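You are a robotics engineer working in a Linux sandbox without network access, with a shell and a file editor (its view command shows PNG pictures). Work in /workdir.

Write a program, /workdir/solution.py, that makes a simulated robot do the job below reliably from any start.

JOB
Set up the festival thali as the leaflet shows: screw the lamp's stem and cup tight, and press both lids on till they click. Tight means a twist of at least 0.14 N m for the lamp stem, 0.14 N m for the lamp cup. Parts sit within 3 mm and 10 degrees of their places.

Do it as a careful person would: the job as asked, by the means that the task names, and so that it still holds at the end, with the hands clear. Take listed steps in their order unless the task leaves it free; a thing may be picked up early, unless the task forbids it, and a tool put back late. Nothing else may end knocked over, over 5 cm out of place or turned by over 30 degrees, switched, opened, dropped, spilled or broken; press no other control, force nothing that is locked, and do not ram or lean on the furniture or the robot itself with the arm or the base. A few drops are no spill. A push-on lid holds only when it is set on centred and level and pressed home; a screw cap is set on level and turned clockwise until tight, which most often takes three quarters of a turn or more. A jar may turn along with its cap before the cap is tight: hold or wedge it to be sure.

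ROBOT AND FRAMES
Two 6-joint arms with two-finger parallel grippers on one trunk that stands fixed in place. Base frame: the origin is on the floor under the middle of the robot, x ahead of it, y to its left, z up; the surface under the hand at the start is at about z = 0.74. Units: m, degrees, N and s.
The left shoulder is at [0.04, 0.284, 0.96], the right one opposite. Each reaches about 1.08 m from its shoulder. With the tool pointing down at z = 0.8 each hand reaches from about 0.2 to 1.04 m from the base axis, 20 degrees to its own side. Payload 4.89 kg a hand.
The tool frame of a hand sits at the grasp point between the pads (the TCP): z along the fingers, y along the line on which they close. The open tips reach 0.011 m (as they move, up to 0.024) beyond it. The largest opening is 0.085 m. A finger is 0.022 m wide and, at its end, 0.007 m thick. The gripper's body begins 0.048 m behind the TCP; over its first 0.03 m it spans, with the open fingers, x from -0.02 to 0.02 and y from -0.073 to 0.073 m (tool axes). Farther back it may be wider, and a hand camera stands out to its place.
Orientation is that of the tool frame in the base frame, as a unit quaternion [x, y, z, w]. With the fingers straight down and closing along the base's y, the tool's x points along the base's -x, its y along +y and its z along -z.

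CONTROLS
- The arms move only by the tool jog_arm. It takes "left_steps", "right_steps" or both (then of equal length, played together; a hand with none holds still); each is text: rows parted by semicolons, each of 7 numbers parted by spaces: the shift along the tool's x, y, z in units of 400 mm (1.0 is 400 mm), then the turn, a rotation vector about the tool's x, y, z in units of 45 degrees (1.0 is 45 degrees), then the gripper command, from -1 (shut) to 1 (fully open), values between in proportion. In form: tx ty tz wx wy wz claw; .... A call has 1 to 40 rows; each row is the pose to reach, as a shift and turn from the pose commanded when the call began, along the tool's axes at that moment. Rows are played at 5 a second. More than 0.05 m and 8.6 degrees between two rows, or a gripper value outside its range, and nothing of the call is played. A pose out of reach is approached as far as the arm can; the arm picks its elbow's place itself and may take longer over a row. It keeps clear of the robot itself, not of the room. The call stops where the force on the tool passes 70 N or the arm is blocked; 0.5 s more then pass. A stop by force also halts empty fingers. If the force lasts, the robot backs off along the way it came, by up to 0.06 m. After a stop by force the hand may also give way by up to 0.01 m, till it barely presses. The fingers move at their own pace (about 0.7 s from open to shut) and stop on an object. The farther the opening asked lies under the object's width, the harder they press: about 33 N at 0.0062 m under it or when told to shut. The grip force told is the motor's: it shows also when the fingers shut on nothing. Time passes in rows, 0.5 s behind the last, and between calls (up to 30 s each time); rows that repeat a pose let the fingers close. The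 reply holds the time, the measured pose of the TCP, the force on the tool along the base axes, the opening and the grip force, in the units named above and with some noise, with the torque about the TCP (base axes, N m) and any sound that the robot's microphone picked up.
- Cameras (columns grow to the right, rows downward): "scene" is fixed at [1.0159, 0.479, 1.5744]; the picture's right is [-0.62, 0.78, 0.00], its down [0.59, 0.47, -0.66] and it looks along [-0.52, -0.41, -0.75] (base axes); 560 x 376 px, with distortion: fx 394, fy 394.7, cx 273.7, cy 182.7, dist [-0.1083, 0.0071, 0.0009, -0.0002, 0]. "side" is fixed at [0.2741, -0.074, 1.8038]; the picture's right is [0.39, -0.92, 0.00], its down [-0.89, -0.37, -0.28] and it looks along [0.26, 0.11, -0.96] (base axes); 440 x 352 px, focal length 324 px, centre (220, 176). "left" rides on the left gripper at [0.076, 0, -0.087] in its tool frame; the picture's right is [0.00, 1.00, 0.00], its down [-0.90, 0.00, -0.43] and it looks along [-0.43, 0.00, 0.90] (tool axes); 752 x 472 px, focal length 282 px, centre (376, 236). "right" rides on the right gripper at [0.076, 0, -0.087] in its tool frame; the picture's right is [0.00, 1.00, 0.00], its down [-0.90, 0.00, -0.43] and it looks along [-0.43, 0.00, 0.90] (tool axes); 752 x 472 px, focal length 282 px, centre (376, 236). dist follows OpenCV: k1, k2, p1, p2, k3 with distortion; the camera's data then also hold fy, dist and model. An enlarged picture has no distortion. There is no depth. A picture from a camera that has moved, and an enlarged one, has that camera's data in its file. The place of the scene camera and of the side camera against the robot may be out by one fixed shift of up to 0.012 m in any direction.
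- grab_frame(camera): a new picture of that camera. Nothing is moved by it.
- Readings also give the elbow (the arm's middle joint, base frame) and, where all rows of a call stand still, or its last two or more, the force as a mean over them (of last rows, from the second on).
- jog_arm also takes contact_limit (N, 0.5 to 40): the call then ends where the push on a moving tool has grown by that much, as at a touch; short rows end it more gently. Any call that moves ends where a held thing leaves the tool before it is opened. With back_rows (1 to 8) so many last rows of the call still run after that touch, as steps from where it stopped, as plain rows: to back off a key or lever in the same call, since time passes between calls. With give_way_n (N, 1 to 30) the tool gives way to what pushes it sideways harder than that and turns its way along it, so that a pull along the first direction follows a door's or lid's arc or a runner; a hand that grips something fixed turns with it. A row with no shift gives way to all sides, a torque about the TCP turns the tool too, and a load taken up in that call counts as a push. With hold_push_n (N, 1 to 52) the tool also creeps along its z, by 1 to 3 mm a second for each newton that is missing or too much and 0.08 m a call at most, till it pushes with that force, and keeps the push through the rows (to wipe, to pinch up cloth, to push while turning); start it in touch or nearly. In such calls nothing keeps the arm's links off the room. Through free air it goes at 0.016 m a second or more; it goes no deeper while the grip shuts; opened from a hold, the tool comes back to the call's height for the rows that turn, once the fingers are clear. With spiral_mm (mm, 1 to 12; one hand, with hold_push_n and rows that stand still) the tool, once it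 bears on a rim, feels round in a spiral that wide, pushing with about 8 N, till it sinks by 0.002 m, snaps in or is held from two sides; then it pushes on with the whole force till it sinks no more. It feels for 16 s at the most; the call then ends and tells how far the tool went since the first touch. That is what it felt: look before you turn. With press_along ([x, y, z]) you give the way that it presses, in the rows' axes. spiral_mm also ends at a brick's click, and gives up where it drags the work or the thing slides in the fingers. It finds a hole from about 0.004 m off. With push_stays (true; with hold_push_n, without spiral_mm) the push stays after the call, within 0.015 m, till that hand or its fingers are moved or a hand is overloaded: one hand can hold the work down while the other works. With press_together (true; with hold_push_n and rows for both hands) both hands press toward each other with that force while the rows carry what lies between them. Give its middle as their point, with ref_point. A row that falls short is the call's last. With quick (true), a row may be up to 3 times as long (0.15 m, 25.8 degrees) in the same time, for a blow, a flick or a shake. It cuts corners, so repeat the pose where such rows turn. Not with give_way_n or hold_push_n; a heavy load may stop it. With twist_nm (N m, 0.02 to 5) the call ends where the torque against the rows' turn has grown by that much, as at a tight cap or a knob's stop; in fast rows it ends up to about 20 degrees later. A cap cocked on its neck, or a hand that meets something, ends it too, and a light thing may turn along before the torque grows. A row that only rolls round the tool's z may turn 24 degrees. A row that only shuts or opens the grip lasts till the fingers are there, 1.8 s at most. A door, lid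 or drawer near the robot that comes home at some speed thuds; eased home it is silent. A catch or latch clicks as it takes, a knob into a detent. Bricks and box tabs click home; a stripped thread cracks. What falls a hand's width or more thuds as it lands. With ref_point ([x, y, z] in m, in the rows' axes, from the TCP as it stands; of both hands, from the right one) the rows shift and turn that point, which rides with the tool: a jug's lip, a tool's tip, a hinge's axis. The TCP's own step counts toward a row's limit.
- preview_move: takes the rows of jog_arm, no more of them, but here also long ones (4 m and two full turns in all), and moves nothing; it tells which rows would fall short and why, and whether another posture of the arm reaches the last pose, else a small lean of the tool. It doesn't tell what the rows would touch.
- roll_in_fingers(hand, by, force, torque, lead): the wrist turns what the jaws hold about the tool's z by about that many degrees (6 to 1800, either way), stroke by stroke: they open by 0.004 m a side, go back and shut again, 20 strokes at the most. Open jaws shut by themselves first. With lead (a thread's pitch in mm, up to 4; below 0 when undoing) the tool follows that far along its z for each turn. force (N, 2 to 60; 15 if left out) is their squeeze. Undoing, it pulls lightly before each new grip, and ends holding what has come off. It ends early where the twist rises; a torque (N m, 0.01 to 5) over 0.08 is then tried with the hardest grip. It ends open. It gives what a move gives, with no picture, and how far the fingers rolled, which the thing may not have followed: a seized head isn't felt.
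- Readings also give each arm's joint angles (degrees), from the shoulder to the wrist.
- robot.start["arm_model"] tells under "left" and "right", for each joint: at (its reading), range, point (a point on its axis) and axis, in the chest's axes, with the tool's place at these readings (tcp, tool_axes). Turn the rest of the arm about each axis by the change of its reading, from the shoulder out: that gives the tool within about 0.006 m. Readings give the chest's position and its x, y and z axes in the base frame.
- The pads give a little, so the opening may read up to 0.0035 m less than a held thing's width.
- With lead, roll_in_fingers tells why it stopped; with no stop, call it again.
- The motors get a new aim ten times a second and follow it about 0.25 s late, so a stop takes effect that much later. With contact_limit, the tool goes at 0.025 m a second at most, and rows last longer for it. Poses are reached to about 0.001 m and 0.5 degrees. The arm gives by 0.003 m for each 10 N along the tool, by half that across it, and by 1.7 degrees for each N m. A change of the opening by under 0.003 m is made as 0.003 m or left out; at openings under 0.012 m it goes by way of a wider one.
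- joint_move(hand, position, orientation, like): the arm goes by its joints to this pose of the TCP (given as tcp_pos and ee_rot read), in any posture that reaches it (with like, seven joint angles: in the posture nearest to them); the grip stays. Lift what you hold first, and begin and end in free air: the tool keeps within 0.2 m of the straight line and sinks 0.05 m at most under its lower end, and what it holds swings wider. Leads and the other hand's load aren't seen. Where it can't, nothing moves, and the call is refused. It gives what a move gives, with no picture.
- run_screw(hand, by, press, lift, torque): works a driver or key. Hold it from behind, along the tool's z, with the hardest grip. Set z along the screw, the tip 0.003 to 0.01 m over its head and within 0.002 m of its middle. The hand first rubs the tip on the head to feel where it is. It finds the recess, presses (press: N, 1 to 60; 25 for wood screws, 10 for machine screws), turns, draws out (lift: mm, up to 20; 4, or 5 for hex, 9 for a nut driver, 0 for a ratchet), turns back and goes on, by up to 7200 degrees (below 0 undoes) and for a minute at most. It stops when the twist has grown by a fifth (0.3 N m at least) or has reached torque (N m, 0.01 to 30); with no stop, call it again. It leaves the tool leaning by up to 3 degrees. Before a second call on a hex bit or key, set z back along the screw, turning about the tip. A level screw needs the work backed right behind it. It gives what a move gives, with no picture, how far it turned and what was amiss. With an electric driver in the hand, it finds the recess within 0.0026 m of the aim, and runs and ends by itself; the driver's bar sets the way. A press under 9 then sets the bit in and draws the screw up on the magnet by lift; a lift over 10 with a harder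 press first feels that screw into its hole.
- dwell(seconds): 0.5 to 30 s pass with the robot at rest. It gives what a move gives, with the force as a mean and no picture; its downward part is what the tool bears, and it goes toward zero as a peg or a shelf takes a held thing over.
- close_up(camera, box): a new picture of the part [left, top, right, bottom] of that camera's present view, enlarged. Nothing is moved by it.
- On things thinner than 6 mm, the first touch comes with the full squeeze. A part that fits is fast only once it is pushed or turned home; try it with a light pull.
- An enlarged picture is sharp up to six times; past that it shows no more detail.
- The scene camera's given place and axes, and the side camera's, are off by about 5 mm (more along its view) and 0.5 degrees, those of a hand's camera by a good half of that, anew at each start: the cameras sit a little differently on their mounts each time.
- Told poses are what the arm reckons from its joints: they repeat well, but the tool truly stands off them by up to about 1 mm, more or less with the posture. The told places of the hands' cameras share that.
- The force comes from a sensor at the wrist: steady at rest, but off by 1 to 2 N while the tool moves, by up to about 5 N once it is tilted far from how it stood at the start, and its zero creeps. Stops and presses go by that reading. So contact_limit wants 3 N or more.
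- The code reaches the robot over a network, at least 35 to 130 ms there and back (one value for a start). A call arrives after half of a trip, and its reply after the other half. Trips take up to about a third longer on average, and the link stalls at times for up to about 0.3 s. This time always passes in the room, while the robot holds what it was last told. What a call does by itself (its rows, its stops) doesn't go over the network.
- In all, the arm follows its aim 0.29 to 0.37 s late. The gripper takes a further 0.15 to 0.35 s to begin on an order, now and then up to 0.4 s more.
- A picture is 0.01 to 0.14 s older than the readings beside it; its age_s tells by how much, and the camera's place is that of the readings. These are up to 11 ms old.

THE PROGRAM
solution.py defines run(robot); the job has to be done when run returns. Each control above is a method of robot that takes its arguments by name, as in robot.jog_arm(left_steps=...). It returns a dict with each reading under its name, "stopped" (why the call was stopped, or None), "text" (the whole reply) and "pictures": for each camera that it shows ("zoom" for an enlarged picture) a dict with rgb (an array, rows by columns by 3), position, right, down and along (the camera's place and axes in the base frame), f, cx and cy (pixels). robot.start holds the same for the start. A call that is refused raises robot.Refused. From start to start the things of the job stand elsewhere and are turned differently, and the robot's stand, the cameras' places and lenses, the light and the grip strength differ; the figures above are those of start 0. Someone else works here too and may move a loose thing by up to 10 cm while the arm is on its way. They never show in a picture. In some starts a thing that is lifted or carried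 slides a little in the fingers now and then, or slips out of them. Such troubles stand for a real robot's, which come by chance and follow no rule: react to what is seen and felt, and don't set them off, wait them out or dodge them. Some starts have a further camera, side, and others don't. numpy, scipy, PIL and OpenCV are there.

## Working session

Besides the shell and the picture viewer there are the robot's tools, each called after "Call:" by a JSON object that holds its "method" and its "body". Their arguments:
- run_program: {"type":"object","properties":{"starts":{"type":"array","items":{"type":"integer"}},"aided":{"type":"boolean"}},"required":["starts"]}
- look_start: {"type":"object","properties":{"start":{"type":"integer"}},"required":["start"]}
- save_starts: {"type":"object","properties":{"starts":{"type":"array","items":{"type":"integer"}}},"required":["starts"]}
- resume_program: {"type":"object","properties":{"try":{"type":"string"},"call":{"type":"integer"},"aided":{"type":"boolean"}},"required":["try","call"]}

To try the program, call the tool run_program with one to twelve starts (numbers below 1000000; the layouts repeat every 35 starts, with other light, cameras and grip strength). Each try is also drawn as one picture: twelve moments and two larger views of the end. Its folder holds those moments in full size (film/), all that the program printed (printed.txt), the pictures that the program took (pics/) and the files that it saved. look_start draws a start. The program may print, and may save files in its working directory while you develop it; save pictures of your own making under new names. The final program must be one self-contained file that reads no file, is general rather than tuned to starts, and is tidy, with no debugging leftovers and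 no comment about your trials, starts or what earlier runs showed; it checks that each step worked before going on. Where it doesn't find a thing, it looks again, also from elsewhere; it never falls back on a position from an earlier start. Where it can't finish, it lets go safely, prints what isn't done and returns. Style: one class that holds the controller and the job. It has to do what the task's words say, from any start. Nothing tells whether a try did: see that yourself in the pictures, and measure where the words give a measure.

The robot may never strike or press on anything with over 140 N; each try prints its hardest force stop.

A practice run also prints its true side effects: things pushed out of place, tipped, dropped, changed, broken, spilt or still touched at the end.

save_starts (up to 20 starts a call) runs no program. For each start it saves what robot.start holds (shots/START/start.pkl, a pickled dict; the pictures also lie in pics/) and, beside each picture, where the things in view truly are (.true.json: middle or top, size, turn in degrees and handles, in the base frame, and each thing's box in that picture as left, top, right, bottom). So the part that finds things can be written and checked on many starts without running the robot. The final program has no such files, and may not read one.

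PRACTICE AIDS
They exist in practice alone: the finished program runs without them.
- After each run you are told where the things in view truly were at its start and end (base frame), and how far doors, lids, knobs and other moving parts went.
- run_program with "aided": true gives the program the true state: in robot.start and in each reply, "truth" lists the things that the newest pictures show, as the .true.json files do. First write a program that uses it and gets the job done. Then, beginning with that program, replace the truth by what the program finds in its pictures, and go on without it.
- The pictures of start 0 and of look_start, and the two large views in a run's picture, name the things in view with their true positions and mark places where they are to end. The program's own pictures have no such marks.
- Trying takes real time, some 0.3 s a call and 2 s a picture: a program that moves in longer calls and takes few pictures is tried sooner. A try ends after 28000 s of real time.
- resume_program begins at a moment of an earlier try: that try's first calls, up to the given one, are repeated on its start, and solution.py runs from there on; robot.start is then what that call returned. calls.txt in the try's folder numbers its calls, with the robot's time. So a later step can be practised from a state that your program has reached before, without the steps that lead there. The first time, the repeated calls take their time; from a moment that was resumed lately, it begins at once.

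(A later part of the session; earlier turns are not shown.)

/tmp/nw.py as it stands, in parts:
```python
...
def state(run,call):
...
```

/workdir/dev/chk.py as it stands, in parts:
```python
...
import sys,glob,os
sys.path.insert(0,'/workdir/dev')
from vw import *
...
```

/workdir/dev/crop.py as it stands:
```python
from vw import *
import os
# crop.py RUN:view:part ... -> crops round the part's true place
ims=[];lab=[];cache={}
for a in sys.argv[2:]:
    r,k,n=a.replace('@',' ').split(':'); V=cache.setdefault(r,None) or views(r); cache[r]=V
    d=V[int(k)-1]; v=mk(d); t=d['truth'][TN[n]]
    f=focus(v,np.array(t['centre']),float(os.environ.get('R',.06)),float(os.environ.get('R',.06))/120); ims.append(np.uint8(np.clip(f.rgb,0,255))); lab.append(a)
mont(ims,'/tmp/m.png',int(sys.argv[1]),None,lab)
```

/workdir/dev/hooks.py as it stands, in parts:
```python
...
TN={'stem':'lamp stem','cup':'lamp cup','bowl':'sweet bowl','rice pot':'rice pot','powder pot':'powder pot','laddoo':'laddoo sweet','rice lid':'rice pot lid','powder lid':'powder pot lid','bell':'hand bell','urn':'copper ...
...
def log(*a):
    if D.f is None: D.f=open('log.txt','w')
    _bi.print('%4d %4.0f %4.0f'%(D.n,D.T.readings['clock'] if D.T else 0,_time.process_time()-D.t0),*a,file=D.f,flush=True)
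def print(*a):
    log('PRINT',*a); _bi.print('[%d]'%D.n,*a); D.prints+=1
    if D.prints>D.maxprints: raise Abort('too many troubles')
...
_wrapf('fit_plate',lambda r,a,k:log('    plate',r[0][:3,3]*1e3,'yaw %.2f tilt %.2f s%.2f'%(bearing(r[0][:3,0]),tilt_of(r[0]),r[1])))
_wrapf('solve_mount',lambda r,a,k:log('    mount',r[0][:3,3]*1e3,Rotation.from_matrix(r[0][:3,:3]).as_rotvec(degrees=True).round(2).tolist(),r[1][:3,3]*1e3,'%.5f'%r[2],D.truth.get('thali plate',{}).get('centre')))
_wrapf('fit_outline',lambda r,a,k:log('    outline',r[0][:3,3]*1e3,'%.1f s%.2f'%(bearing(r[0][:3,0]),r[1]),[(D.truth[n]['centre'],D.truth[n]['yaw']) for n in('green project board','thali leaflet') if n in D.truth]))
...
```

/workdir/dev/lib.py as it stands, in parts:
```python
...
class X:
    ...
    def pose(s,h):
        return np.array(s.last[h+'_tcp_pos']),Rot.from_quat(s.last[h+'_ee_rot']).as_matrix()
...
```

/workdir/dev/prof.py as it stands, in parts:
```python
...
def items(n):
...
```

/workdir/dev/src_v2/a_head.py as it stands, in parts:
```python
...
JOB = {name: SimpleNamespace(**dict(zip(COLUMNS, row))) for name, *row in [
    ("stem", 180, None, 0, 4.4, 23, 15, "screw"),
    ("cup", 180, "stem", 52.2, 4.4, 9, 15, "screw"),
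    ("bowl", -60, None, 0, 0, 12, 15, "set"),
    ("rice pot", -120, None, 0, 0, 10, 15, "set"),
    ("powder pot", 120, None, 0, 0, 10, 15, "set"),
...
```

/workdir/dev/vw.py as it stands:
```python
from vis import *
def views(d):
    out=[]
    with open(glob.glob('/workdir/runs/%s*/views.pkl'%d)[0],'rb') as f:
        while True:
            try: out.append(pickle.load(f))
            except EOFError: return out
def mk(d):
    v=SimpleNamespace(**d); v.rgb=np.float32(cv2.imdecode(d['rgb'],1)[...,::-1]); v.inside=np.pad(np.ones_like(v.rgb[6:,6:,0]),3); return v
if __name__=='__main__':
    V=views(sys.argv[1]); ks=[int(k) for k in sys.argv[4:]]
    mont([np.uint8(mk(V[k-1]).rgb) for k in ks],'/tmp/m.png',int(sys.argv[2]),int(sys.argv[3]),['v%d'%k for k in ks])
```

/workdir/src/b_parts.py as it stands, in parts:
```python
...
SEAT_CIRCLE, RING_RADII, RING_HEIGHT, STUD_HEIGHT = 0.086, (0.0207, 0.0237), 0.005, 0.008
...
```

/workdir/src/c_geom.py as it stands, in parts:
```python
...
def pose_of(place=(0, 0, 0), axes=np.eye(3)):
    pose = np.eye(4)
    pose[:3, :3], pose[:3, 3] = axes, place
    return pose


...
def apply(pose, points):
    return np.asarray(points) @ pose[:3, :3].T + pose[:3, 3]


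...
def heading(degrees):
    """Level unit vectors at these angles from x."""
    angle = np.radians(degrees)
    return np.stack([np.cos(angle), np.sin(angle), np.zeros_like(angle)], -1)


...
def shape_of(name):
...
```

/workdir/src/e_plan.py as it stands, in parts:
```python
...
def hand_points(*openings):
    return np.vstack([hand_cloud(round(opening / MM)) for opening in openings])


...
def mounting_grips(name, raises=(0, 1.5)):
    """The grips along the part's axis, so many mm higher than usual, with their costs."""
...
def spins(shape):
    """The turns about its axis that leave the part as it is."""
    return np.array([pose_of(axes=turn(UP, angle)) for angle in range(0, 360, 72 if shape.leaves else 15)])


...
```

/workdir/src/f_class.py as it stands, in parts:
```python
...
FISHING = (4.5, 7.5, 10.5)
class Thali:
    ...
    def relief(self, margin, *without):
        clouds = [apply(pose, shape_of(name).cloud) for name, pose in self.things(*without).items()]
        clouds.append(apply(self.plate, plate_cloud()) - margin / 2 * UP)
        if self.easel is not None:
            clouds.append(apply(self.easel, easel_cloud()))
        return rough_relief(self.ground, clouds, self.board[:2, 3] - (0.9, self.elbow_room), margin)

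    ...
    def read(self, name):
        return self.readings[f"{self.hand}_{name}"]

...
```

```bash
cd /workdir && n=$(grep -n "INJECT powder pot" runs/036_start63/log.txt | cut -d: -f1); tail -n +$n runs/036_start63/log.txt | cut -c1-175 | head -56; echo ......; n=$(grep -n "INJECT tea light" runs/036_start44/log.txt | cut -d: -f1); tail -n +$n runs/036_start44/log.txt | cut -c1-175 | grep "tea light\|grip" | grep -v "UNSURE.*xx" | tail -n +14 | head -50
```

```text
 544 1022  228 INJECT powder pot [-104.9  -42.6   93.5]
 545 1022  228     jog {} [479.5  28.6 880.9] F [0.1, -0.2, 0.6] w 0.0432 0.1 |  | heard: thud
 547 1027  228 PRINT powder pot: it slipped out of the fingers
 547 1027  228 let_go_safely right
 547 1027  228 find_fallen right powder pot
 547 1027  228 inspect right powder pot
 551 1034  229     rec powder pot v163 e0.58 p0.93 ev0.89 sure 4 [486.1  30.9 769.9] tilt 0 err [ 0.1 -0.1 -0.1] true tilt 0
 551 1034  230     rec powder pot v163 e0.59 p0.89 ev0.70 sure 4 [486.1  30.9 769.7] tilt 0 err [ 0.1 -0.1 -0.3] true tilt 0
 551 1034  230 audit right
 555 1041  231     plate [583.3  71.9 754.6] yaw -0.75 tilt 0.00 s0.70
 555 1041  231     fol rice pot v165 e0.65 p1.23 ev1.08 sure 3 [539.5  -2.2 771.3] tilt 0 err [0.5 0.8 1.3] true tilt 0
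 555 1041  232     fol bowl v165 e0.65 p1.59 ev1.81 sure 3 [625.6  -2.4 766. ] tilt 0 err [-0.4  0.6  1. ] true tilt 0
 555 1041  232     fol cup v165 e0.64 p1.29 ev1.27 sure 3 [497.9  72.9 816.6] tilt 0 err [-0.1 -0.1  0.6] true tilt 0
 555 1041  232 install right powder pot
 555 1041  232 survey right right
 558 1046  232     rec laddoo v167 e0.14 p1.69 ev-0.12 UNSURE 6 [ 560.5 -636.3  758.3] tilt 149 err [ 108.5 -379.3   -8.7] true tilt 0
 558 1046  233     rec tea light v167 e0.36 p1.77 ev0.17 UNSURE 6 [ 520.9 -626.3  761. ] tilt 66 err [ 125.9 -516.3   13. ] true tilt 0
 561 1046  233     rec laddoo v170 e0.20 p0.71 ev-0.37 UNSURE 6 [ 362.5 -197.   758.4] tilt 158 err [-89.5  60.   -8.6] true tilt 0
 561 1046  233     rec tea light v170 e0.38 p1.34 ev0.14 UNSURE 6 [ 351.1 -200.3  760.5] tilt 100 err [-43.9 -90.3  12.5] true tilt 0
 562 1046  234     rec laddoo v171 e0.35 p-0.50 ev-0.54 UNSURE 6 [ 397.5 -167.8  758.3] tilt 130 err [-54.5  89.2  -8.7] true tilt 0
 565 1046  234     rec laddoo v174 e0.21 p1.72 ev-0.13 UNSURE 6 [ 832.3 -640.6  758.3] tilt 129 err [ 380.3 -383.6   -8.7] true tilt 0
 565 1046  234     rec tea light v174 e0.45 p1.77 ev0.30 sure 6 [ 809.8 -624.6  761. ] tilt 66 err [ 414.8 -514.6   13. ] true tilt 0
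 567 1046  234 survey right left
 573 1053  235     rec laddoo v180 e0.17 p-0.76 ev-0.66 UNSURE 6 [379.9 250.  758.3] tilt 108 err [-72.1 507.   -8.7] true tilt 0
 573 1053  235     rec tea light v180 e0.20 p-0.64 ev-0.66 UNSURE 6 [378.2 260.2 760.7] tilt 59 err [-16.8 370.2  12.7] true tilt 0
 574 1053  236     rec laddoo v181 e0.16 p-0.66 ev-0.63 UNSURE 6 [380.1 283.3 758.3] tilt 108 err [-71.9 540.3  -8.7] true tilt 0
 574 1053  236     rec tea light v181 e0.19 p-0.44 ev-0.64 UNSURE 6 [376.3 284.2 760.3] tilt 52 err [-18.7 394.2  12.3] true tilt 0
 574 1053  236 search_plate left powder pot
 578 1062  237     plate [583.8  71.8 755.6] yaw -1.22 tilt 0.00 s0.56
 578 1062  237     rec powder pot v183 e0.32 p1.27 ev-0.03 UNSURE 6 [542.  148.1 776.5] tilt 159 err [ 56.  117.1   6.5] true tilt 0
 578 1062  238     rec powder pot v183 e0.49 p1.39 ev0.49 sure 6 [542.  144.  759.1] tilt 159 err [ 56.  113.  -10.9] true tilt 0
 578 1062  238     fol powder pot v183 e0.26 p-0.13 ev-0.53 UNSURE 3 [542.6 147.6 773.3] tilt 0 err [ 56.6 116.6   3.3] true tilt 0
 578 1062  239     rec powder pot v183 e0.14 p-1.37 ev-1.11 UNSURE 6 [459.9  40.5 785.7] tilt 92 err [-26.1   9.5  15.7] true tilt 0
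 578 1062  239     rec powder pot v183 e0.12 p-1.07 ev-1.14 UNSURE 6 [458.   89.7 785.2] tilt 98 err [-28.   58.7  15.2] true tilt 0
 578 1062  240     rec powder pot v183 e0.09 p-0.20 ev-0.88 UNSURE 6 [460.9  89.9 781.2] tilt 52 err [-25.1  58.9  11.2] true tilt 0
 578 1062  240     rec powder pot v183 e0.14 p-0.30 ev-0.79 UNSURE 6 [482.9  18.2 780.4] tilt 53 err [ -3.1 -12.8  10.4] true tilt 0
 578 1062  241     rec powder pot v183 e0.37 p0.27 ev0.03 UNSURE 4 [484.5  31.6 771.2] tilt 0 err [-1.5  0.6  1.2] true tilt 0
 578 1062  241     rec powder pot v183 e0.33 p0.25 ev-0.39 UNSURE 6 [483.6  39.2 786.9] tilt 44 err [-2.4  8.2 16.9] true tilt 0
 578 1062  242     rec powder pot v183 e0.18 p-0.28 ev-0.50 UNSURE 6 [482.9  45.2 777.5] tilt 111 err [-3.1 14.2  7.5] true tilt 0
 578 1062  243     rec powder pot v183 e0.33 p-0.19 ev-0.43 UNSURE 6 [481.5  38.1 754.5] tilt 109 err [ -4.5   7.1 -15.5] true tilt 0
 578 1062  243     rec powder pot v183 e0.25 p0.92 ev-0.10 UNSURE 6 [483.3 100.3 777.3] tilt 108 err [-2.7 69.3  7.3] true tilt 0
 578 1062  244     rec powder pot v183 e0.29 p0.96 ev-0.24 UNSURE 6 [478.4  95.2 763. ] tilt 107 err [-7.6 64.2 -7. ] true tilt 0
 578 1062  245     rec powder pot v183 e0.18 p1.43 ev-0.02 UNSURE 6 [485.1 121.9 777.5] tilt 81 err [-0.9 90.9  7.5] true tilt 0
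 578 1062  246     rec powder pot v183 e0.21 p1.28 ev-0.20 UNSURE 6 [483.1 112.3 744.7] tilt 108 err [ -2.9  81.3 -25.3] true tilt 0
 578 1062  246     rec powder pot v183 e0.16 p1.37 ev-0.07 UNSURE 6 [485.1 121.8 777.6] tilt 81 err [-0.9 90.8  7.6] true tilt 0
 578 1062  247     rec powder pot v183 e0.17 p1.41 ev-0.18 UNSURE 6 [489.8 118.7 770.4] tilt 169 err [ 3.8 87.7  0.4] true tilt 0
 578 1062  248     rec powder pot v183 e0.15 p0.81 ev-0.33 UNSURE 6 [489.8 142.8 779.7] tilt 68 err [  3.8 111.8   9.7] true tilt 0
 578 1062  248     rec powder pot v183 e0.17 p-0.51 ev-0.77 UNSURE 6 [513.6 -11.2 777.8] tilt 77 err [ 27.6 -42.2   7.8] true tilt 0
 578 1062  249     rec powder pot v183 e0.12 p0.55 ev-0.45 UNSURE 6 [509.8  11.  776.7] tilt 85 err [ 23.8 -20.    6.7] true tilt 0
 578 1062  250     rec powder pot v183 e0.25 p0.84 ev-0.28 UNSURE 6 [510.6  -4.3 748.7] tilt 77 err [ 24.6 -35.3 -21.3] true tilt 0
 578 1062  250     rec powder pot v183 e0.17 p0.64 ev-0.31 UNSURE 6 [516.1  17.9 778.7] tilt 74 err [ 30.1 -13.1   8.7] true tilt 0
 578 1062  251     rec powder pot v183 e0.26 p0.79 ev-0.28 UNSURE 6 [509.9  -2.9 749.8] tilt 79 err [ 23.9 -33.9 -20.2] true tilt 0
 578 1062  252     rec powder pot v183 e0.10 p1.09 ev-0.32 UNSURE 6 [515.6  52.5 780.2] tilt 60 err [29.6 21.5 10.2] true tilt 0
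 578 1062  253     rec powder pot v183 e0.17 p1.15 ev-0.35 UNSURE 6 [508.1  28.9 743.8] tilt 55 err [ 22.1  -2.1 -26.2] true tilt 0
 578 1062  253     rec powder pot v183 e0.18 p1.16 ev-0.16 UNSURE 6 [490.4  95.1 780.4] tilt 57 err [ 4.4 64.1 10.4] true tilt 0
 578 1062  254     rec powder pot v183 e0.29 p0.99 ev-0.18 UNSURE 6 [495.9 103.7 804.3] tilt 74 err [ 9.9 72.7 34.3] true tilt 0
......
 842 1673  296     rec tea light v236 e0.24 p-1.90 ev-0.42 UNSURE 4 [530.6 -50.7 761.5] tilt 0 err [-33.4  19.3  -0.5] true tilt 0
 842 1673  297     rec tea light v236 e0.42 p-1.61 ev-0.54 UNSURE 6 [504.9  -9.9 758.4] tilt 103 err [-59.1  60.1  -3.6] true tilt 0
 842 1673  297     rec tea light v236 e0.38 p-1.64 ev-0.48 UNSURE 6 [511.7 -19.7 780.2] tilt 108 err [-52.3  50.3  18.2] true tilt 0
 842 1673  297     rec tea light v236 e0.41 p-1.58 ev-0.55 UNSURE 6 [503.    0.1 745.2] tilt 100 err [-61.   70.1 -16.8] true tilt 0
 842 1673  298     rec tea light v236 e0.16 p-0.59 ev-0.07 UNSURE 4 [ 518.9 -193.5  756.5] tilt 0 err [ -45.1 -123.5   -5.5] true tilt 0
 842 1673  298     rec tea light v236 e0.53 p1.20 ev0.66 sure 4 [564.2 -70.  761.9] tilt 0 err [ 0.2 -0.  -0.1] true tilt 0
 842 1673  299     rec tea light v236 e0.48 p1.25 ev0.24 sure 6 [564.4 -72.5 757.8] tilt 8 err [ 0.4 -2.5 -4.2] true tilt 0
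 842 1673  299     rec tea light v236 e0.54 p1.23 ev0.68 sure 4 [564.2 -70.1 761.9] tilt 0 err [ 0.2 -0.1 -0.1] true tilt 0
 842 1673  300     rec tea light v236 e0.65 p1.32 ev0.54 sure 6 [564.5 -70.3 761.2] tilt 6 err [ 0.5 -0.3 -0.8] true tilt 0
 842 1673  300     rec tea light v236 e0.35 p-1.90 ev-0.32 UNSURE 6 [552.4 -21.2 772.7] tilt 46 err [-11.6  48.8  10.7] true tilt 0
 842 1673  301     rec tea light v236 e0.37 p-1.89 ev-0.18 UNSURE 4 [546.9 -35.9 799.2] tilt 0 err [-17.1  34.1  37.2] true tilt 0
 842 1673  301     rec tea light v236 e0.53 p-1.84 ev0.01 UNSURE 4 [550.9 -24.5 761.6] tilt 0 err [-13.1  45.5  -0.4] true tilt 0
 842 1673  302     rec tea light v236 e0.54 p-1.84 ev-0.19 UNSURE 4 [550.9 -24.4 761.8] tilt 0 err [-13.1  45.6  -0.2] true tilt 0
 842 1673  302     rec tea light v236 e0.28 p-1.61 ev-0.72 UNSURE 6 [530.2  34.2 778.4] tilt 116 err [-33.8 104.2  16.4] true tilt 0
 842 1673  302     rec tea light v236 e0.46 p-1.89 ev-0.52 UNSURE 6 [505.8  25.6 715.3] tilt 86 err [-58.2  95.6 -46.7] true tilt 0
 842 1673  303     rec tea light v236 e0.53 p1.20 ev0.66 sure 4 [564.3 -70.1 761.8] tilt 0 err [ 0.3 -0.1 -0.2] true tilt 0
 842 1673  303     rec tea light v236 e0.48 p1.31 ev0.25 sure 6 [564.4 -72.6 757.6] tilt 8 err [ 0.4 -2.6 -4.4] true tilt 0
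 842 1673  304     rec tea light v236 e0.54 p1.20 ev0.67 sure 4 [564.2 -70.1 761.8] tilt 0 err [ 0.2 -0.1 -0.2] true tilt 0
 842 1673  305     rec tea light v236 e0.64 p1.31 ev0.53 sure 6 [564.4 -70.3 761.2] tilt 6 err [ 0.4 -0.3 -0.8] true tilt 0
 842 1673  305     rec tea light v236 e0.53 p-1.84 ev0.01 UNSURE 4 [550.9 -24.5 761.6] tilt 0 err [-13.1  45.5  -0.4] true tilt 0
 842 1673  306     rec tea light v236 e0.51 p-1.81 ev-0.30 UNSURE 6 [549.6 -27.8 758.7] tilt 39 err [-14.4  42.2  -3.3] true tilt 0
 842 1673  306     rec tea light v236 e0.22 p-1.70 ev-0.90 UNSURE 6 [597.7  -6.1 773.5] tilt 99 err [33.7 63.9 11.5] true tilt 0
 842 1673  307     rec tea light v236 e0.27 p-1.73 ev-0.87 UNSURE 6 [592.1 -16.2 760.3] tilt 77 err [28.1 53.8 -1.7] true tilt 0
 842 1673  307     rec tea light v236 e0.45 p-1.21 ev0.09 UNSURE 4 [588.5  48.5 761.3] tilt 0 err [ 24.5 118.5  -0.7] true tilt 0
 842 1673  307     rec tea light v236 e0.76 p-1.90 ev0.11 UNSURE 6 [593.6  48.8 775.8] tilt 169 err [ 29.6 118.8  13.8] true tilt 0
 842 1673  308     rec tea light v236 e0.50 p-1.90 ev0.15 UNSURE 4 [592.4  48.9 761.6] tilt 0 err [ 28.4 118.9  -0.4] true tilt 0
 842 1673  308     rec tea light v236 e0.74 p-1.90 ev0.11 UNSURE 6 [592.5  47.9 775.8] tilt 169 err [ 28.5 117.9  13.8] true tilt 0
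 842 1673  309     rec tea light v236 e0.18 p-0.87 ev-0.62 UNSURE 6 [619.9 -42.4 773.6] tilt 100 err [55.9 27.6 11.6] true tilt 0
 842 1673  309     rec tea light v236 e0.22 p-0.91 ev-0.76 UNSURE 6 [618.4 -43.4 777.7] tilt 100 err [54.4 26.6 15.7] true tilt 0
 842 1673  309     rec tea light v236 e0.05 p0.18 ev-0.55 UNSURE 4 [624.7 -28.8 761.6] tilt 0 err [60.7 41.2 -0.4] true tilt 0
 842 1673  310     rec tea light v236 e0.09 p0.01 ev-0.74 UNSURE 4 [622.7 -24.1 765. ] tilt 0 err [58.7 45.9  3. ] true tilt 0
 842 1673  310     rec tea light v236 e0.07 p-0.16 ev-0.64 UNSURE 4 [627.3 -13.6 761.6] tilt 0 err [63.3 56.4 -0.4] true tilt 0
 842 1673  311     rec tea light v236 e0.19 p-0.41 ev-0.77 UNSURE 6 [628.  -14.4 763.1] tilt 83 err [64.  55.6  1.1] true tilt 0
 842 1673  311     rec tea light v236 e0.53 p-1.90 ev0.18 UNSURE 4 [596.8  48.  761.5] tilt 0 err [ 32.8 118.   -0.5] true tilt 0
 842 1673  312     rec tea light v236 e0.72 p-1.90 ev0.08 UNSURE 6 [592.7  48.  775.8] tilt 169 err [ 28.7 118.   13.8] true tilt 0
 842 1673  312     rec tea light v236 e0.35 p-1.64 ev-0.54 UNSURE 6 [593.9  82.3 772.4] tilt 95 err [ 29.9 152.3  10.4] true tilt 0
 842 1673  313     rec tea light v236 e0.42 p-1.53 ev-0.49 UNSURE 6 [608.2 102.3 709.6] tilt 89 err [ 44.2 172.3 -52.4] true tilt 0
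 842 1673  313     rec tea light v236 e0.11 p-0.02 ev-0.53 UNSURE 6 [642.8 -37.7 774. ] tilt 73 err [78.8 32.3 12. ] true tilt 0
 842 1673  314     rec tea light v236 e0.21 p-0.06 ev-0.58 UNSURE 6 [646.6 -47.1 749.8] tilt 72 err [ 82.6  22.9 -12.2] true tilt 0
 842 1673  314     rec tea light v236 e0.25 p-0.60 ev-0.50 UNSURE 6 [647.7 -12.2 773.7] tilt 115 err [83.7 57.8 11.7] true tilt 0
 842 1673  315     rec tea light v236 e0.26 p-0.39 ev-0.57 UNSURE 6 [639.3 -19.8 751.6] tilt 104 err [ 75.3  50.2 -10.4] true tilt 0
 842 1673  315     rec tea light v236 e0.19 p-0.53 ev-0.51 UNSURE 6 [637.7  -9.9 773.9] tilt 74 err [73.7 60.1 11.9] true tilt 0
 842 1673  316     rec tea light v236 e0.27 p-0.48 ev-0.57 UNSURE 6 [639.4 -19.9 751.7] tilt 76 err [ 75.4  50.1 -10.3] true tilt 0
 842 1673  316     rec tea light v236 e0.66 p-0.90 ev0.30 UNSURE 4 [ 682.1 -114.9  761.6] tilt 0 err [118.1 -44.9  -0.4] true tilt 0
 842 1673  316     rec tea light v236 e0.67 p-0.53 ev0.11 sure 4 [ 681.7 -114.8  762. ] tilt 0 err [117.7 -44.8  -0. ] true tilt 0
 842 1673  317     rec tea light v236 e0.65 p-0.69 ev0.30 UNSURE 4 [ 681.8 -114.9  761.7] tilt 0 err [117.8 -44.9  -0.3] true tilt 0
 842 1673  317     rec tea light v236 e0.58 p-0.97 ev-0.09 UNSURE 6 [ 680.8 -114.3  764.1] tilt 47 err [116.8 -44.3   2.1] true tilt 0
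 842 1673  318     rec tea light v236 e0.25 p-0.58 ev-0.49 UNSURE 6 [647.6 -12.3 773.7] tilt 115 err [83.6 57.7 11.7] true tilt 0
 842 1673  318     rec tea light v236 e0.20 p-0.23 ev-0.69 UNSURE 6 [643.8 -25.5 762. ] tilt 112 err [79.8 44.5  0. ] true tilt 0
 842 1673  319     rec tea light v236 e0.18 p-1.88 ev-0.97 UNSURE 6 [648.8  95.6 780.6] tilt 109 err [ 84.8 165.6  18.6] true tilt 0
```

```bash
cd /workdir && grep -A40 "^ 848 \|^ 85[0-9] " runs/036_start44/log.txt | awk '$1>=848 && $1<=935' | uniq | cut -c1-150 | grep -v "survey\|fol [^t]" | awk '!s[$0]++' | head -50; cd dev; R=.07 python3 crop.py 4 036_start63:163:powder@pot 036_start63:162:powder@pot 036_start42:202:powder@lid 036_start42:201:powder@lid 036_start56:392:coconut 036_start56:391:coconut 036_start50:256:laddoo 036_start44:243:tea@light
```

```text
 851 1721  324     rec tea light v240 e0.73 p0.96 ev1.05 sure 4 [564.  -70.  761.4] tilt 0 err [-0.  -0.  -0.6] true tilt 0
 851 1721  325     rec tea light v240 e0.73 p0.96 ev0.85 sure 4 [564.  -70.  761.4] tilt 0 err [-0.   0.  -0.6] true tilt 0
 851 1721  325 audit right
 855 1728  326     plate [634.9 -28.9 753.1] yaw -0.10 tilt 0.00 s0.76
 855 1728  327 install right tea light
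 857 1733  327 inspect right tea light
 861 1741  328     rec tea light v245 e0.73 p1.14 ev1.08 sure 4 [563.8 -70.  761.1] tilt 0 err [-0.2  0.  -0.9] true tilt 0
 861 1741  328     rec tea light v245 e0.81 p1.20 ev0.89 sure 6 [563.9 -69.9 761. ] tilt 2 err [-0.1  0.1 -1. ] true tilt 0
 861 1741  328   grip lean 0 slope 0.00 w 37.8 open 56 twist 82 phi 0 rest None
 866 1751  329     fol tea light v246 e0.23 p-0.23 ev-0.08 UNSURE 3 [563.1 -71.  761.9] tilt 0 err [-0.9 -1.  -0.1] true tilt 0
 866 1751  329 PRINT tea light: it has moved
 866 1751  329 let_go_safely right
 868 1755  329 install right tea light
 870 1759  329 inspect right tea light
 874 1767  330     rec tea light v249 e0.75 p1.18 ev1.14 sure 4 [564.1 -69.9 761.4] tilt 0 err [ 0.1  0.1 -0.6] true tilt 0
 874 1767  330     rec tea light v249 e0.83 p1.26 ev0.97 sure 6 [564.1 -69.9 761.4] tilt 178 err [ 0.1  0.1 -0.6] true tilt 0
 874 1767  331   grip lean 0 slope 0.00 w 37.8 open 56 twist 82 phi 0 rest None
 880 1779  331     fol tea light v250 e0.22 p-0.62 ev-0.10 UNSURE 3 [564.  -68.9 762.7] tilt 0 err [0.  1.1 0.7] true tilt 0
 880 1779  331 PRINT tea light: it has moved
 880 1779  331 let_go_safely right
 882 1782  331 install right tea light
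 884 1786  331 inspect right tea light
 888 1794  332     rec tea light v253 e0.73 p0.95 ev0.87 sure 4 [564.  -70.  761.2] tilt 0 err [ 0.   0.  -0.8] true tilt 0
 888 1794  333     rec tea light v253 e0.73 p0.98 ev0.68 sure 4 [564.  -69.9 761.2] tilt 0 err [ 0.   0.1 -0.8] true tilt 0
 888 1794  333   grip lean 0 slope 0.00 w 37.8 open 56 twist 82 phi 0 rest None
 893 1801  333     fol tea light v254 e0.38 p-0.23 ev-0.02 UNSURE 3 [565.3 -69.9 762.4] tilt 0 err [1.3 0.1 0.4] true tilt 0
 893 1801  333 PRINT tea light: it has moved
 893 1801  333 let_go_safely right
 895 1804  333 install right tea light
 897 1808  334 inspect right tea light
 901 1816  334     rec tea light v257 e0.74 p1.09 ev1.07 sure 4 [563.7 -70.  761.3] tilt 0 err [-0.3  0.  -0.7] true tilt 0
 901 1816  335     rec tea light v257 e0.81 p1.18 ev0.87 sure 6 [563.8 -69.9 761.4] tilt 178 err [-0.2  0.1 -0.6] true tilt 0
 901 1816  335   grip lean 0 slope 0.00 w 37.8 open 56 twist 82 phi 0 rest None
 906 1826  335     fol tea light v258 e0.31 p-0.23 ev-0.06 UNSURE 3 [565.6 -69.4 763.2] tilt 0 err [1.6 0.6 1.2] true tilt 0
 906 1826  335 PRINT tea light: it has moved
 906 1826  335 let_go_safely right
 908 1830  335 install right tea light
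 910 1833  336 inspect right tea light
 914 1841  336     rec tea light v261 e0.71 p0.97 ev0.85 sure 4 [563.9 -70.  761. ] tilt 0 err [-0.1 -0.  -1. ] true tilt 0
 914 1841  337     rec tea light v261 e0.72 p1.01 ev0.67 sure 4 [563.9 -70.  761. ] tilt 0 err [-0.1 -0.  -1. ] true tilt 0
 914 1841  338   grip lean 0 slope 0.00 w 37.8 open 56 twist -98 phi 0 rest None
 920 1854  338     fol tea light v262 e0.84 p1.34 ev1.02 sure 6 [564.1 -70.3 761.5] tilt 1 err [ 0.1 -0.3 -0.5] true tilt 0
```

View /tmp/m.png

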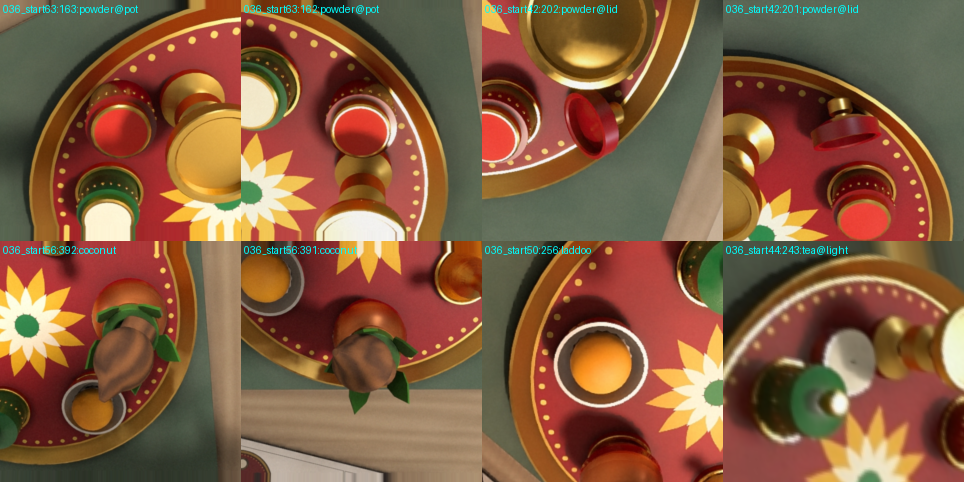

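```bash
cd /workdir && grep -n "grip None\|inspect\|PRINT" runs/036_start63/log.txt | tail -22 | cut -c1-120; cat > /tmp/d1.py <<'EOF'
import sys; sys.path.insert(0,'/tmp')
from nw import *
T=state('036_start63',590); n='powder pot'; print(T.hand,T.loose[n][:3,3]-T.plate[:3,3])
rel=T.relief(0.0012,n); pose=pose_of(T.loose[n][:3,3])
for g in mounting_grips(n)+mounting_grips(n,FISHING):
    row=[]
    for tool in (pose@spins(shape_of(n))@g.tool)[:12]:
        hp=hand_points(g.width,g.width+.005); P=apply(tool,hp); d=rel(P)-P[:,2]; k=d.argmax()
        row.append('%.0f@%s'%(d[k]*1e3,np.round(hp[k]*1e3).astype(int)))
    print(g.cost,*row)
EOF
python3 /tmp/d1.py
python3 - <<'EOF'
import re,glob,numpy as np
T=[];Fa=[]
for f in glob.glob('/workdir/runs/0[23][0-9]_*/log.txt'):
    if f.split('/')[3]<'028': continue
    L=open(f).read().splitlines()
    for i,l in enumerate(L):
        g=re.search(r' inspect \w+ (.*)$',l)
        if g:
            best=None
            for m in L[i+1:i+4]:
                h=re.search(r'rec %s v\d+ e(\S+) p(\S+) ev(\S+) (\w+) .* err \[(.*)\]'%g[1],m)
                if h and h[4]=='sure':
                    r=(float(h[3]),float(h[1]),np.linalg.norm(np.array(h[5].split(),float)),g[1],f.split('/')[3],m[:4])
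                    best=max(best,r) if best else r
            if best: (T if best[2]<5 else Fa).append(best)
print(len(T),np.percentile([t[1] for t in T],[0,1,5,25,50]),np.percentile([t[0] for t in T],[0,1,5,25,50]))
print(sorted(T,key=lambda t:t[1])[:8]); print(Fa)
S={}
for f in glob.glob('/workdir/runs/0[23][0-9]_*/log.txt'):
    if f.split('/')[3]<'028': continue
    for l in open(f):
        g=re.search(r'SEATED (.*) \[(.*)\] tilt (\S+)',l)
        if g: S.setdefault(g[1],[]).append([np.hypot(*np.array(g[2].split(),float)[:2]),float(g[2].split()[2]),float(g[3])])
for n,v in S.items(): v=np.array(v); print('%-11s'%n,len(v),'xy',np.percentile(v[:,0],[50,90,100]).round(1),'z',np.percentile(v[:,1],[0,50,100]).round(1),'tilt',v[:,2].max())
EOF
```

```text
944: 639 1283  416   grip None
945: 639 1283  416 PRINT powder pot: no grip is clear
949: 642 1295  417 inspect left powder pot
952: 647 1305  418   grip None
953: 647 1305  422   grip None
954: 647 1305  422   grip None
955: 648 1314  422 inspect right powder pot
958: 652 1323  424   grip None
959: 652 1323  427   grip None
960: 652 1323  427   grip None
961: 652 1323  427 PRINT powder pot: no grip is clear
965: 655 1335  427 inspect left powder pot
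968: 659 1344  429   grip None
969: 659 1344  432   grip None
970: 659 1344  432   grip None
971: 660 1352  432 inspect right powder pot
975: 664 1361  434   grip None
976: 664 1361  437   grip None
977: 664 1361  437   grip None
978: 664 1361  437 PRINT powder pot: no grip is clear
980: 664 1361  437 PRINT Giving up: 8 attempts failed
981: 665 1371  437 PRINT Not done: powder pot, laddoo, rice lid, powder lid, bell, urn, tea light, crown, coconut.
left [-0.043  0.075  0.004]
0.0 -9@[-11 -24  23] -9@[-11 -24  23] -9@[-11 -24  23] -9@[-11 -24  23] -9@[-11 -24  23] -9@[-11 -24  23] -9@[-11 -24  23] -9@[-11 -24  23] -9@[-11 -24  23] 12@[ 17  58 -23] 10@[ -6  58 -23] 13@[-17  56 -22]
0.6000000000000001 -10@[-11 -24  23] -10@[-11 -24  23] -10@[-11 -24  23] -10@[-11 -24  23] -10@[-11 -24  23] -10@[-11 -24  23] -10@[-11 -24  23] -10@[-11 -24  23] -10@[-11 -24  23] 11@[ 17  58 -23] 9@[ -6  58 -23] 12@[-17  56 -22]
1.8 -13@[-11 -24  23] -13@[-11 -24  23] -13@[-11 -24  23] -13@[-11 -24  23] -13@[-11 -24  23] -13@[-11 -24  23] -13@[-11 -24  23] -13@[-11 -24  23] -13@[-11 -24  23] 8@[ 17  58 -23] 6@[ -6  58 -23] 9@[-17  56 -22]
3.0 -16@[-11 -24  23] -16@[-11 -24  23] -16@[-11 -24  23] -16@[-11 -24  23] -16@[-11 -24  23] -16@[-11 -24  23] -16@[-11 -24  23] -16@[-11 -24  23] -16@[-11 -24  23] 5@[ 17  58 -23] 3@[ -6  58 -23] 6@[-17  56 -22]
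4.2 -19@[-11 -24  23] -19@[-11 -24  23] -19@[-11 -24  23] -19@[-11 -24  23] -19@[-11 -24  23] -19@[-11 -24  23] -19@[-11 -24  23] -19@[-11 -24  23] -19@[-11 -24  23] 2@[ 17  58 -23] -0@[ -6  58 -23] 3@[-17  56 -22]
591 [0.53  0.549 0.59  0.67  0.71 ] [0.25  0.625 0.785 1.11  1.31 ]
[(1.11, 0.53, np.float64(1.044030650891055), 'cup', '036_start44', ' 206'), (1.04, 0.53, np.float64(1.1357816691600549), 'cup', '035_start67', ' 260'), (1.19, 0.54, np.float64(1.0392304845413265), 'cup', '036_start44', ' 196'), (0.89, 0.54, np.float64(0.5099019513592785), 'cup', '036_start50', ' 209'), (0.64, 0.54, np.float64(1.2569805089976536), 'powder pot', '035_start63', ' 952'), (0.25, 0.54, np.float64(1.2247448713915892), 'tea light', '036_start52', ' 960'), (0.56, 0.55, np.float64(1.4798648586948742), 'rice pot', '035_start56', ' 415'), (1.04, 0.55, np.float64(0.3741657386773941), 'cup', '036_start67', ' 307')]
[(0.47, 0.48, np.float64(130.37380871938964), 'powder pot', '036_start63', ' 586'), (0.41, 0.52, np.float64(130.93651133278294), 'powder pot', '036_start63', ' 591'), (0.54, 0.51, np.float64(129.84794954099198), 'powder pot', '036_start63', ' 598'), (0.48, 0.5, np.float64(133.22732452466346), 'powder pot', '036_start63', ' 603'), (0.33, 0.42, np.float64(132.73771129562238), 'powder pot', '036_start63', ' 610'), (0.32, 0.48, np.float64(135.2056951463214), 'powder pot', '036_start63', ' 615'), (0.4, 0.46, np.float64(132.20098335489035), 'powder pot', '036_start63', ' 622'), (0.28, 0.48, np.float64(131.78425550876705), 'powder pot', '036_start63', ' 627'), (0.51, 0.5, np.float64(129.66441300526526), 'powder pot', '036_start63', ' 634'), (0.4, 0.44, np.float64(133.22334630236548), 'powder pot', '036_start63', ' 639'), (0.41, 0.45, np.float64(132.09492798741366), 'powder pot', '036_start63',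 ' 647'), (0.4, 0.47, np.float64(133.69296914946574), 'powder pot', '036_start63', ' 652'), (0.45, 0.46, np.float64(130.19650532944422), 'powder pot', '036_start63', ' 659'), (0.76, 0.46, np.float64(5.944745579080739), 'bell', '035_start50', ' 715'), (0.0, 0.61, np.float64(69.06692406644443), 'rice lid', '036_start56', ' 672'), (0.05, 0.56, np.float64(93.99090381520969), 'tea light', '036_start56', '1192'), (0.31, 0.45, np.float64(200.70690072840048), 'powder lid', '036_start42', ' 912'), (0.34, 0.39, np.float64(200.8073952821459), 'powder lid', '036_start42', ' 918'), (0.3, 0.47, np.float64(199.9926248640184), 'powder lid', '036_start42', ' 923'), (0.44, 0.43, np.float64(148.25481442435517), 'powder lid', '036_start42', ' 960'), (0.38, 0.46, np.float64(146.2660931316619), 'powder lid', '036_start42', ' 965')]
stem        28 xy [0.3 0.4 0.7] z [-0.3  0.3  0.9] tilt 0.6
cup         29 xy [0.4 0.8 1.8] z [-1.2 -0.1  0.3] tilt 5.0
bowl        28 xy [0.5 0.9 1.1] z [0.3 0.6 0.9] tilt 1.7
rice pot    30 xy [0.5 0.8 0.9] z [-0.1  0.4  1. ] tilt 2.3
powder pot  26 xy [0.4 0.6 1.4] z [-0.5  0.1  0.9] tilt 2.7
laddoo      24 xy [1.  1.8 2.2] z [0.4 0.9 1.4] tilt 0.0
rice lid    21 xy [0.6 0.8 0.9] z [-0.7 -0.3  0. ] tilt 0.6
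powder lid  20 xy [0.5 0.9 1. ] z [-0.5 -0.2  0.3] tilt 1.6
bell        21 xy [0.5 0.8 1.3] z [-0.4 -0.1  0.2] tilt 1.1
urn         20 xy [0.5 0.9 0.9] z [-0.9 -0.2  0.3] tilt 0.5
tea light   18 xy [0.8 1.4 1.7] z [-1.5 -0.9 -0.1] tilt 5.7
crown       18 xy [0.5 0.9 1.1] z [-2.5 -1.  -0.3] tilt 0.4
coconut     16 xy [0.9 1.4 1.7] z [-1.5 -0.5 -0.1] tilt 0.3
```

```bash
cd /workdir && cat > /tmp/d2.py <<'EOF'
import sys; sys.path.insert(0,'/workdir/dev')
from vw import *
import os
np.set_printoptions(precision=1,suppress=True)
for n in sys.argv[1:]:
  n=n.replace('@',' '); A=[]
  for d in sorted(glob.glob('/workdir/runs/028_*')+glob.glob('/workdir/runs/02[0-7]_start*')+glob.glob('/workdir/runs/03[56]_*')):
    if not os.path.exists(d+'/views.pkl') or 'INJECT '+n in open(d+'/log.txt').read(): continue
    V=views(os.path.basename(d)); ks=[k for k,v in enumerate(V) if v['load'] and v['load'][0]==n]
    if not ks or ks[-1]+3>=len(V) or n not in V[ks[-1]+3]['seated']: continue
    v,w=V[ks[-1]],V[ks[-1]+3]; R=v['tool'][:3,:3]; on=JOB[n].on
    t=w['truth']; pl=np.array(t['thali plate']['centre'])
    true=(np.array(t[TN[n]]['centre'])-pl-w['plate'][:3,:3]@(SEAT_CIRCLE*heading(JOB[n].place)))*1e3
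    est=w['plate'][:3,:3]@(w['seated'][n][:3,3]-w['seated'][on][:3,3])*1e3
    held=(apply(v['tool']@v['load'][1],shape_of(n).middle)-np.array(v['truth'][TN[n]]['centre']))*1e3
    A.append([*(true@R)[:2],*(est@R)[:2],np.hypot(*true[:2]),np.hypot(*est[:2]),*(held@R)])
  A=np.array(A); print(n,len(A),'true xy, est xy, |true| |est| held err\n mean',A.mean(0),'\n sd  ',A.std(0),'\n max ',abs(A).max(0)); print(np.sort(A[:,4])[::-1][:10])
EOF
python3 /tmp/d2.py laddoo tea@light coconut
```

```text
laddoo 38 true xy, est xy, |true| |est| held err
 mean [-0.3 -0.3 -0.5 -0.2  1.3  1.   0.6  0.2 -0.5] 
 sd   [1.  0.9 0.7 0.7 0.7 0.5 0.5 0.5 1.1] 
 max  [2.3 2.7 1.8 1.9 3.3 2.3 1.6 1.3 3.5]
[3.3 2.6 2.2 2.  2.  1.9 1.8 1.8 1.8 1.6]
tea light 36 true xy, est xy, |true| |est| held err
 mean [ 0.8 -0.3 -0.4  0.1  0.7  0.8  0.3  0.1  0.1] 
 sd   [1.  0.7 0.7 0.3 0.4 0.4 0.4 0.5 0.9] 
 max  [2.6 1.8 1.9 0.9 1.5 2.1 1.3 1.3 2. ]
[1.5 1.3 1.3 1.2 1.1 1.  1.  1.  1.  1. ]
coconut 35 true xy, est xy, |true| |est| held err
 mean [-0.   0.1  0.   0.1  0.9  0.6  0.1  0.1  0.6] 
 sd   [0.8 0.9 0.4 0.5 0.5 0.3 0.4 0.6 0.8] 
 max  [2.2 1.7 1.1 1.4 2.  1.4 1.  1.5 2.6]
[2.  1.5 1.3 1.3 1.3 1.3 1.3 1.2 1.2 1.1]
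```

```bash
cd /workdir && grep -H "SEATED laddoo" runs/0{28,35,36}_*/log.txt | awk '{gsub(/\[/,"[ ");print}' | awk '{x=$7;y=$8; if (x*x+y*y>2.5) print}' | cut -c1-100; n=$(grep -n "install .* laddoo" runs/036_start50/log.txt | head -1 | cut -d: -f1); grep "SEATED bowl" runs/036_start50/log.txt; tail -n +$n runs/036_start50/log.txt | head -42 | cut -c1-160 | grep -v "contact_limit': 5\.[0-9]"
```

```text
runs/036_start50/log.txt: 537 1016  123   SEATED laddoo [ -2.1 -0.5  1. ] tilt 0.0
 353  671   89   SEATED bowl [-0.2 -0.2  0.8] tilt 0.0
 501  947  119 install right laddoo
 501  947  119 survey right right
 503  954  119 inspect right laddoo
 507  961  120     rec laddoo v137 e0.84 p1.39 ev1.09 sure 4 [ 726.4 -328.2  768.8] tilt 0 err [ 0.4 -0.2  1.8] true tilt 0
 507  961  120   grip lean 0 slope 0.00 w 35.4 open 53 twist -4 phi 0 rest None
 512  967  120     fol laddoo v138 e0.88 p1.60 ev1.07 sure 3 [ 727.1 -328.3  767.8] tilt 0 err [ 1.1 -0.3  0.8] true tilt 0
 513  967  120     jog {'contact_limit': 5} [ 726.6 -328.2  789.2] F [0.8, 0.2, 0.0] w 0.0533 0.1 |  | 
 518  976  120   closed 0.0355 3.0 for 35.4
 519  976  120     fol laddoo v139 e0.85 p1.56 ev1.00 sure 3 [ 727.  -329.   767.9] tilt 0 err [1.  0.  0.9] true tilt 1
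 519  976  120   held [-0.6 -0.1 37.3] lean 0.3 bias -1.0
 519  976  120 seat right
 526  997  121     fol laddoo v140 e0.73 p1.52 ev0.83 sure 3 [776.8  -3.7 811.3] tilt 0 err [ 0.8 -0.7  1.3] true tilt 1
 526  997  121   held [-0.5 -0.2 36.9] lean 0.3 bias -1.0
 527  997  121     plate [733.7  69.1 755.6] yaw -0.07 tilt 0.00 s0.86
 529  999  121     jog {'contact_limit': 3} [776.2  -5.3 806. ] F [0.6, 0.0, -0.2] w 0.0355 2.2 |  | 
 530 1004  121     jog {'contact_limit': 3} [776.1  -4.7 801.3] F [0.8, 1.3, -0.3] w 0.0355 3.1 |  | 
 530 1006  121   lowered [ 0.1  0.3 -1.1] True
 533 1010  121 confirm right laddoo
 537 1016  122     plate [733.6  69.3 755.7] yaw -0.06 tilt 0.00 s0.88
 537 1016  122     rec laddoo v143 e0.76 p1.11 ev0.75 sure 6 [776.4  -2.7 778.4] tilt 53 err [0.4 0.3 1.4] true tilt 0
 537 1016  123     rec laddoo v143 e0.77 p1.27 ev0.76 sure 4 [776.1  -3.1 779.5] tilt 0 err [ 0.1 -0.1  2.5] true tilt 0
 537 1016  123     fol laddoo v143 e0.80 p1.26 ev0.88 sure 3 [776.   -3.1 779.5] tilt 0 err [ 0.  -0.1  2.5] true tilt 0
 537 1016  123   SEATED laddoo [-2.1 -0.5  1. ] tilt 0.0
 537 1016  123 install right rice lid
 537 1016  123 survey right right
 539 1022  124 inspect right rice lid
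 543 1030  124     rec rice lid v146 e0.76 p1.56 ev1.42 sure 4 [ 566.5 -216.2  763. ] tilt 0 err [ 0.5 -0.2  1. ] true tilt 0
 543 1030  125   grip lean 0 slope 0.00 w 13.6 open 32 twist 8 phi 0 rest None
 545 1033  125     fol rice lid v147 e0.89 p1.37 ev1.45 sure 3 [ 566.5 -216.3  763.3] tilt 0 err [ 0.5 -0.3  1.3] true tilt 0
 546 1033  125     jog {'contact_limit': 5} [ 566.6 -216.6  788.7] F [0.3, 0.2, 1.0] w 0.0312 0.0 |  | 
 550 1041  125   closed 0.0139 30.3 for 13.6
 551 1041  125     fol rice lid v148 e0.79 p1.23 ev0.89 sure 3 [ 566.7 -216.3  763.4] tilt 0 err [ 0.7 -0.3  1.4] true tilt 0
 551 1041  125   held [-0.1 -0.2 38.6] lean 0.4 bias 0.2
 551 1041  125 seat right
```

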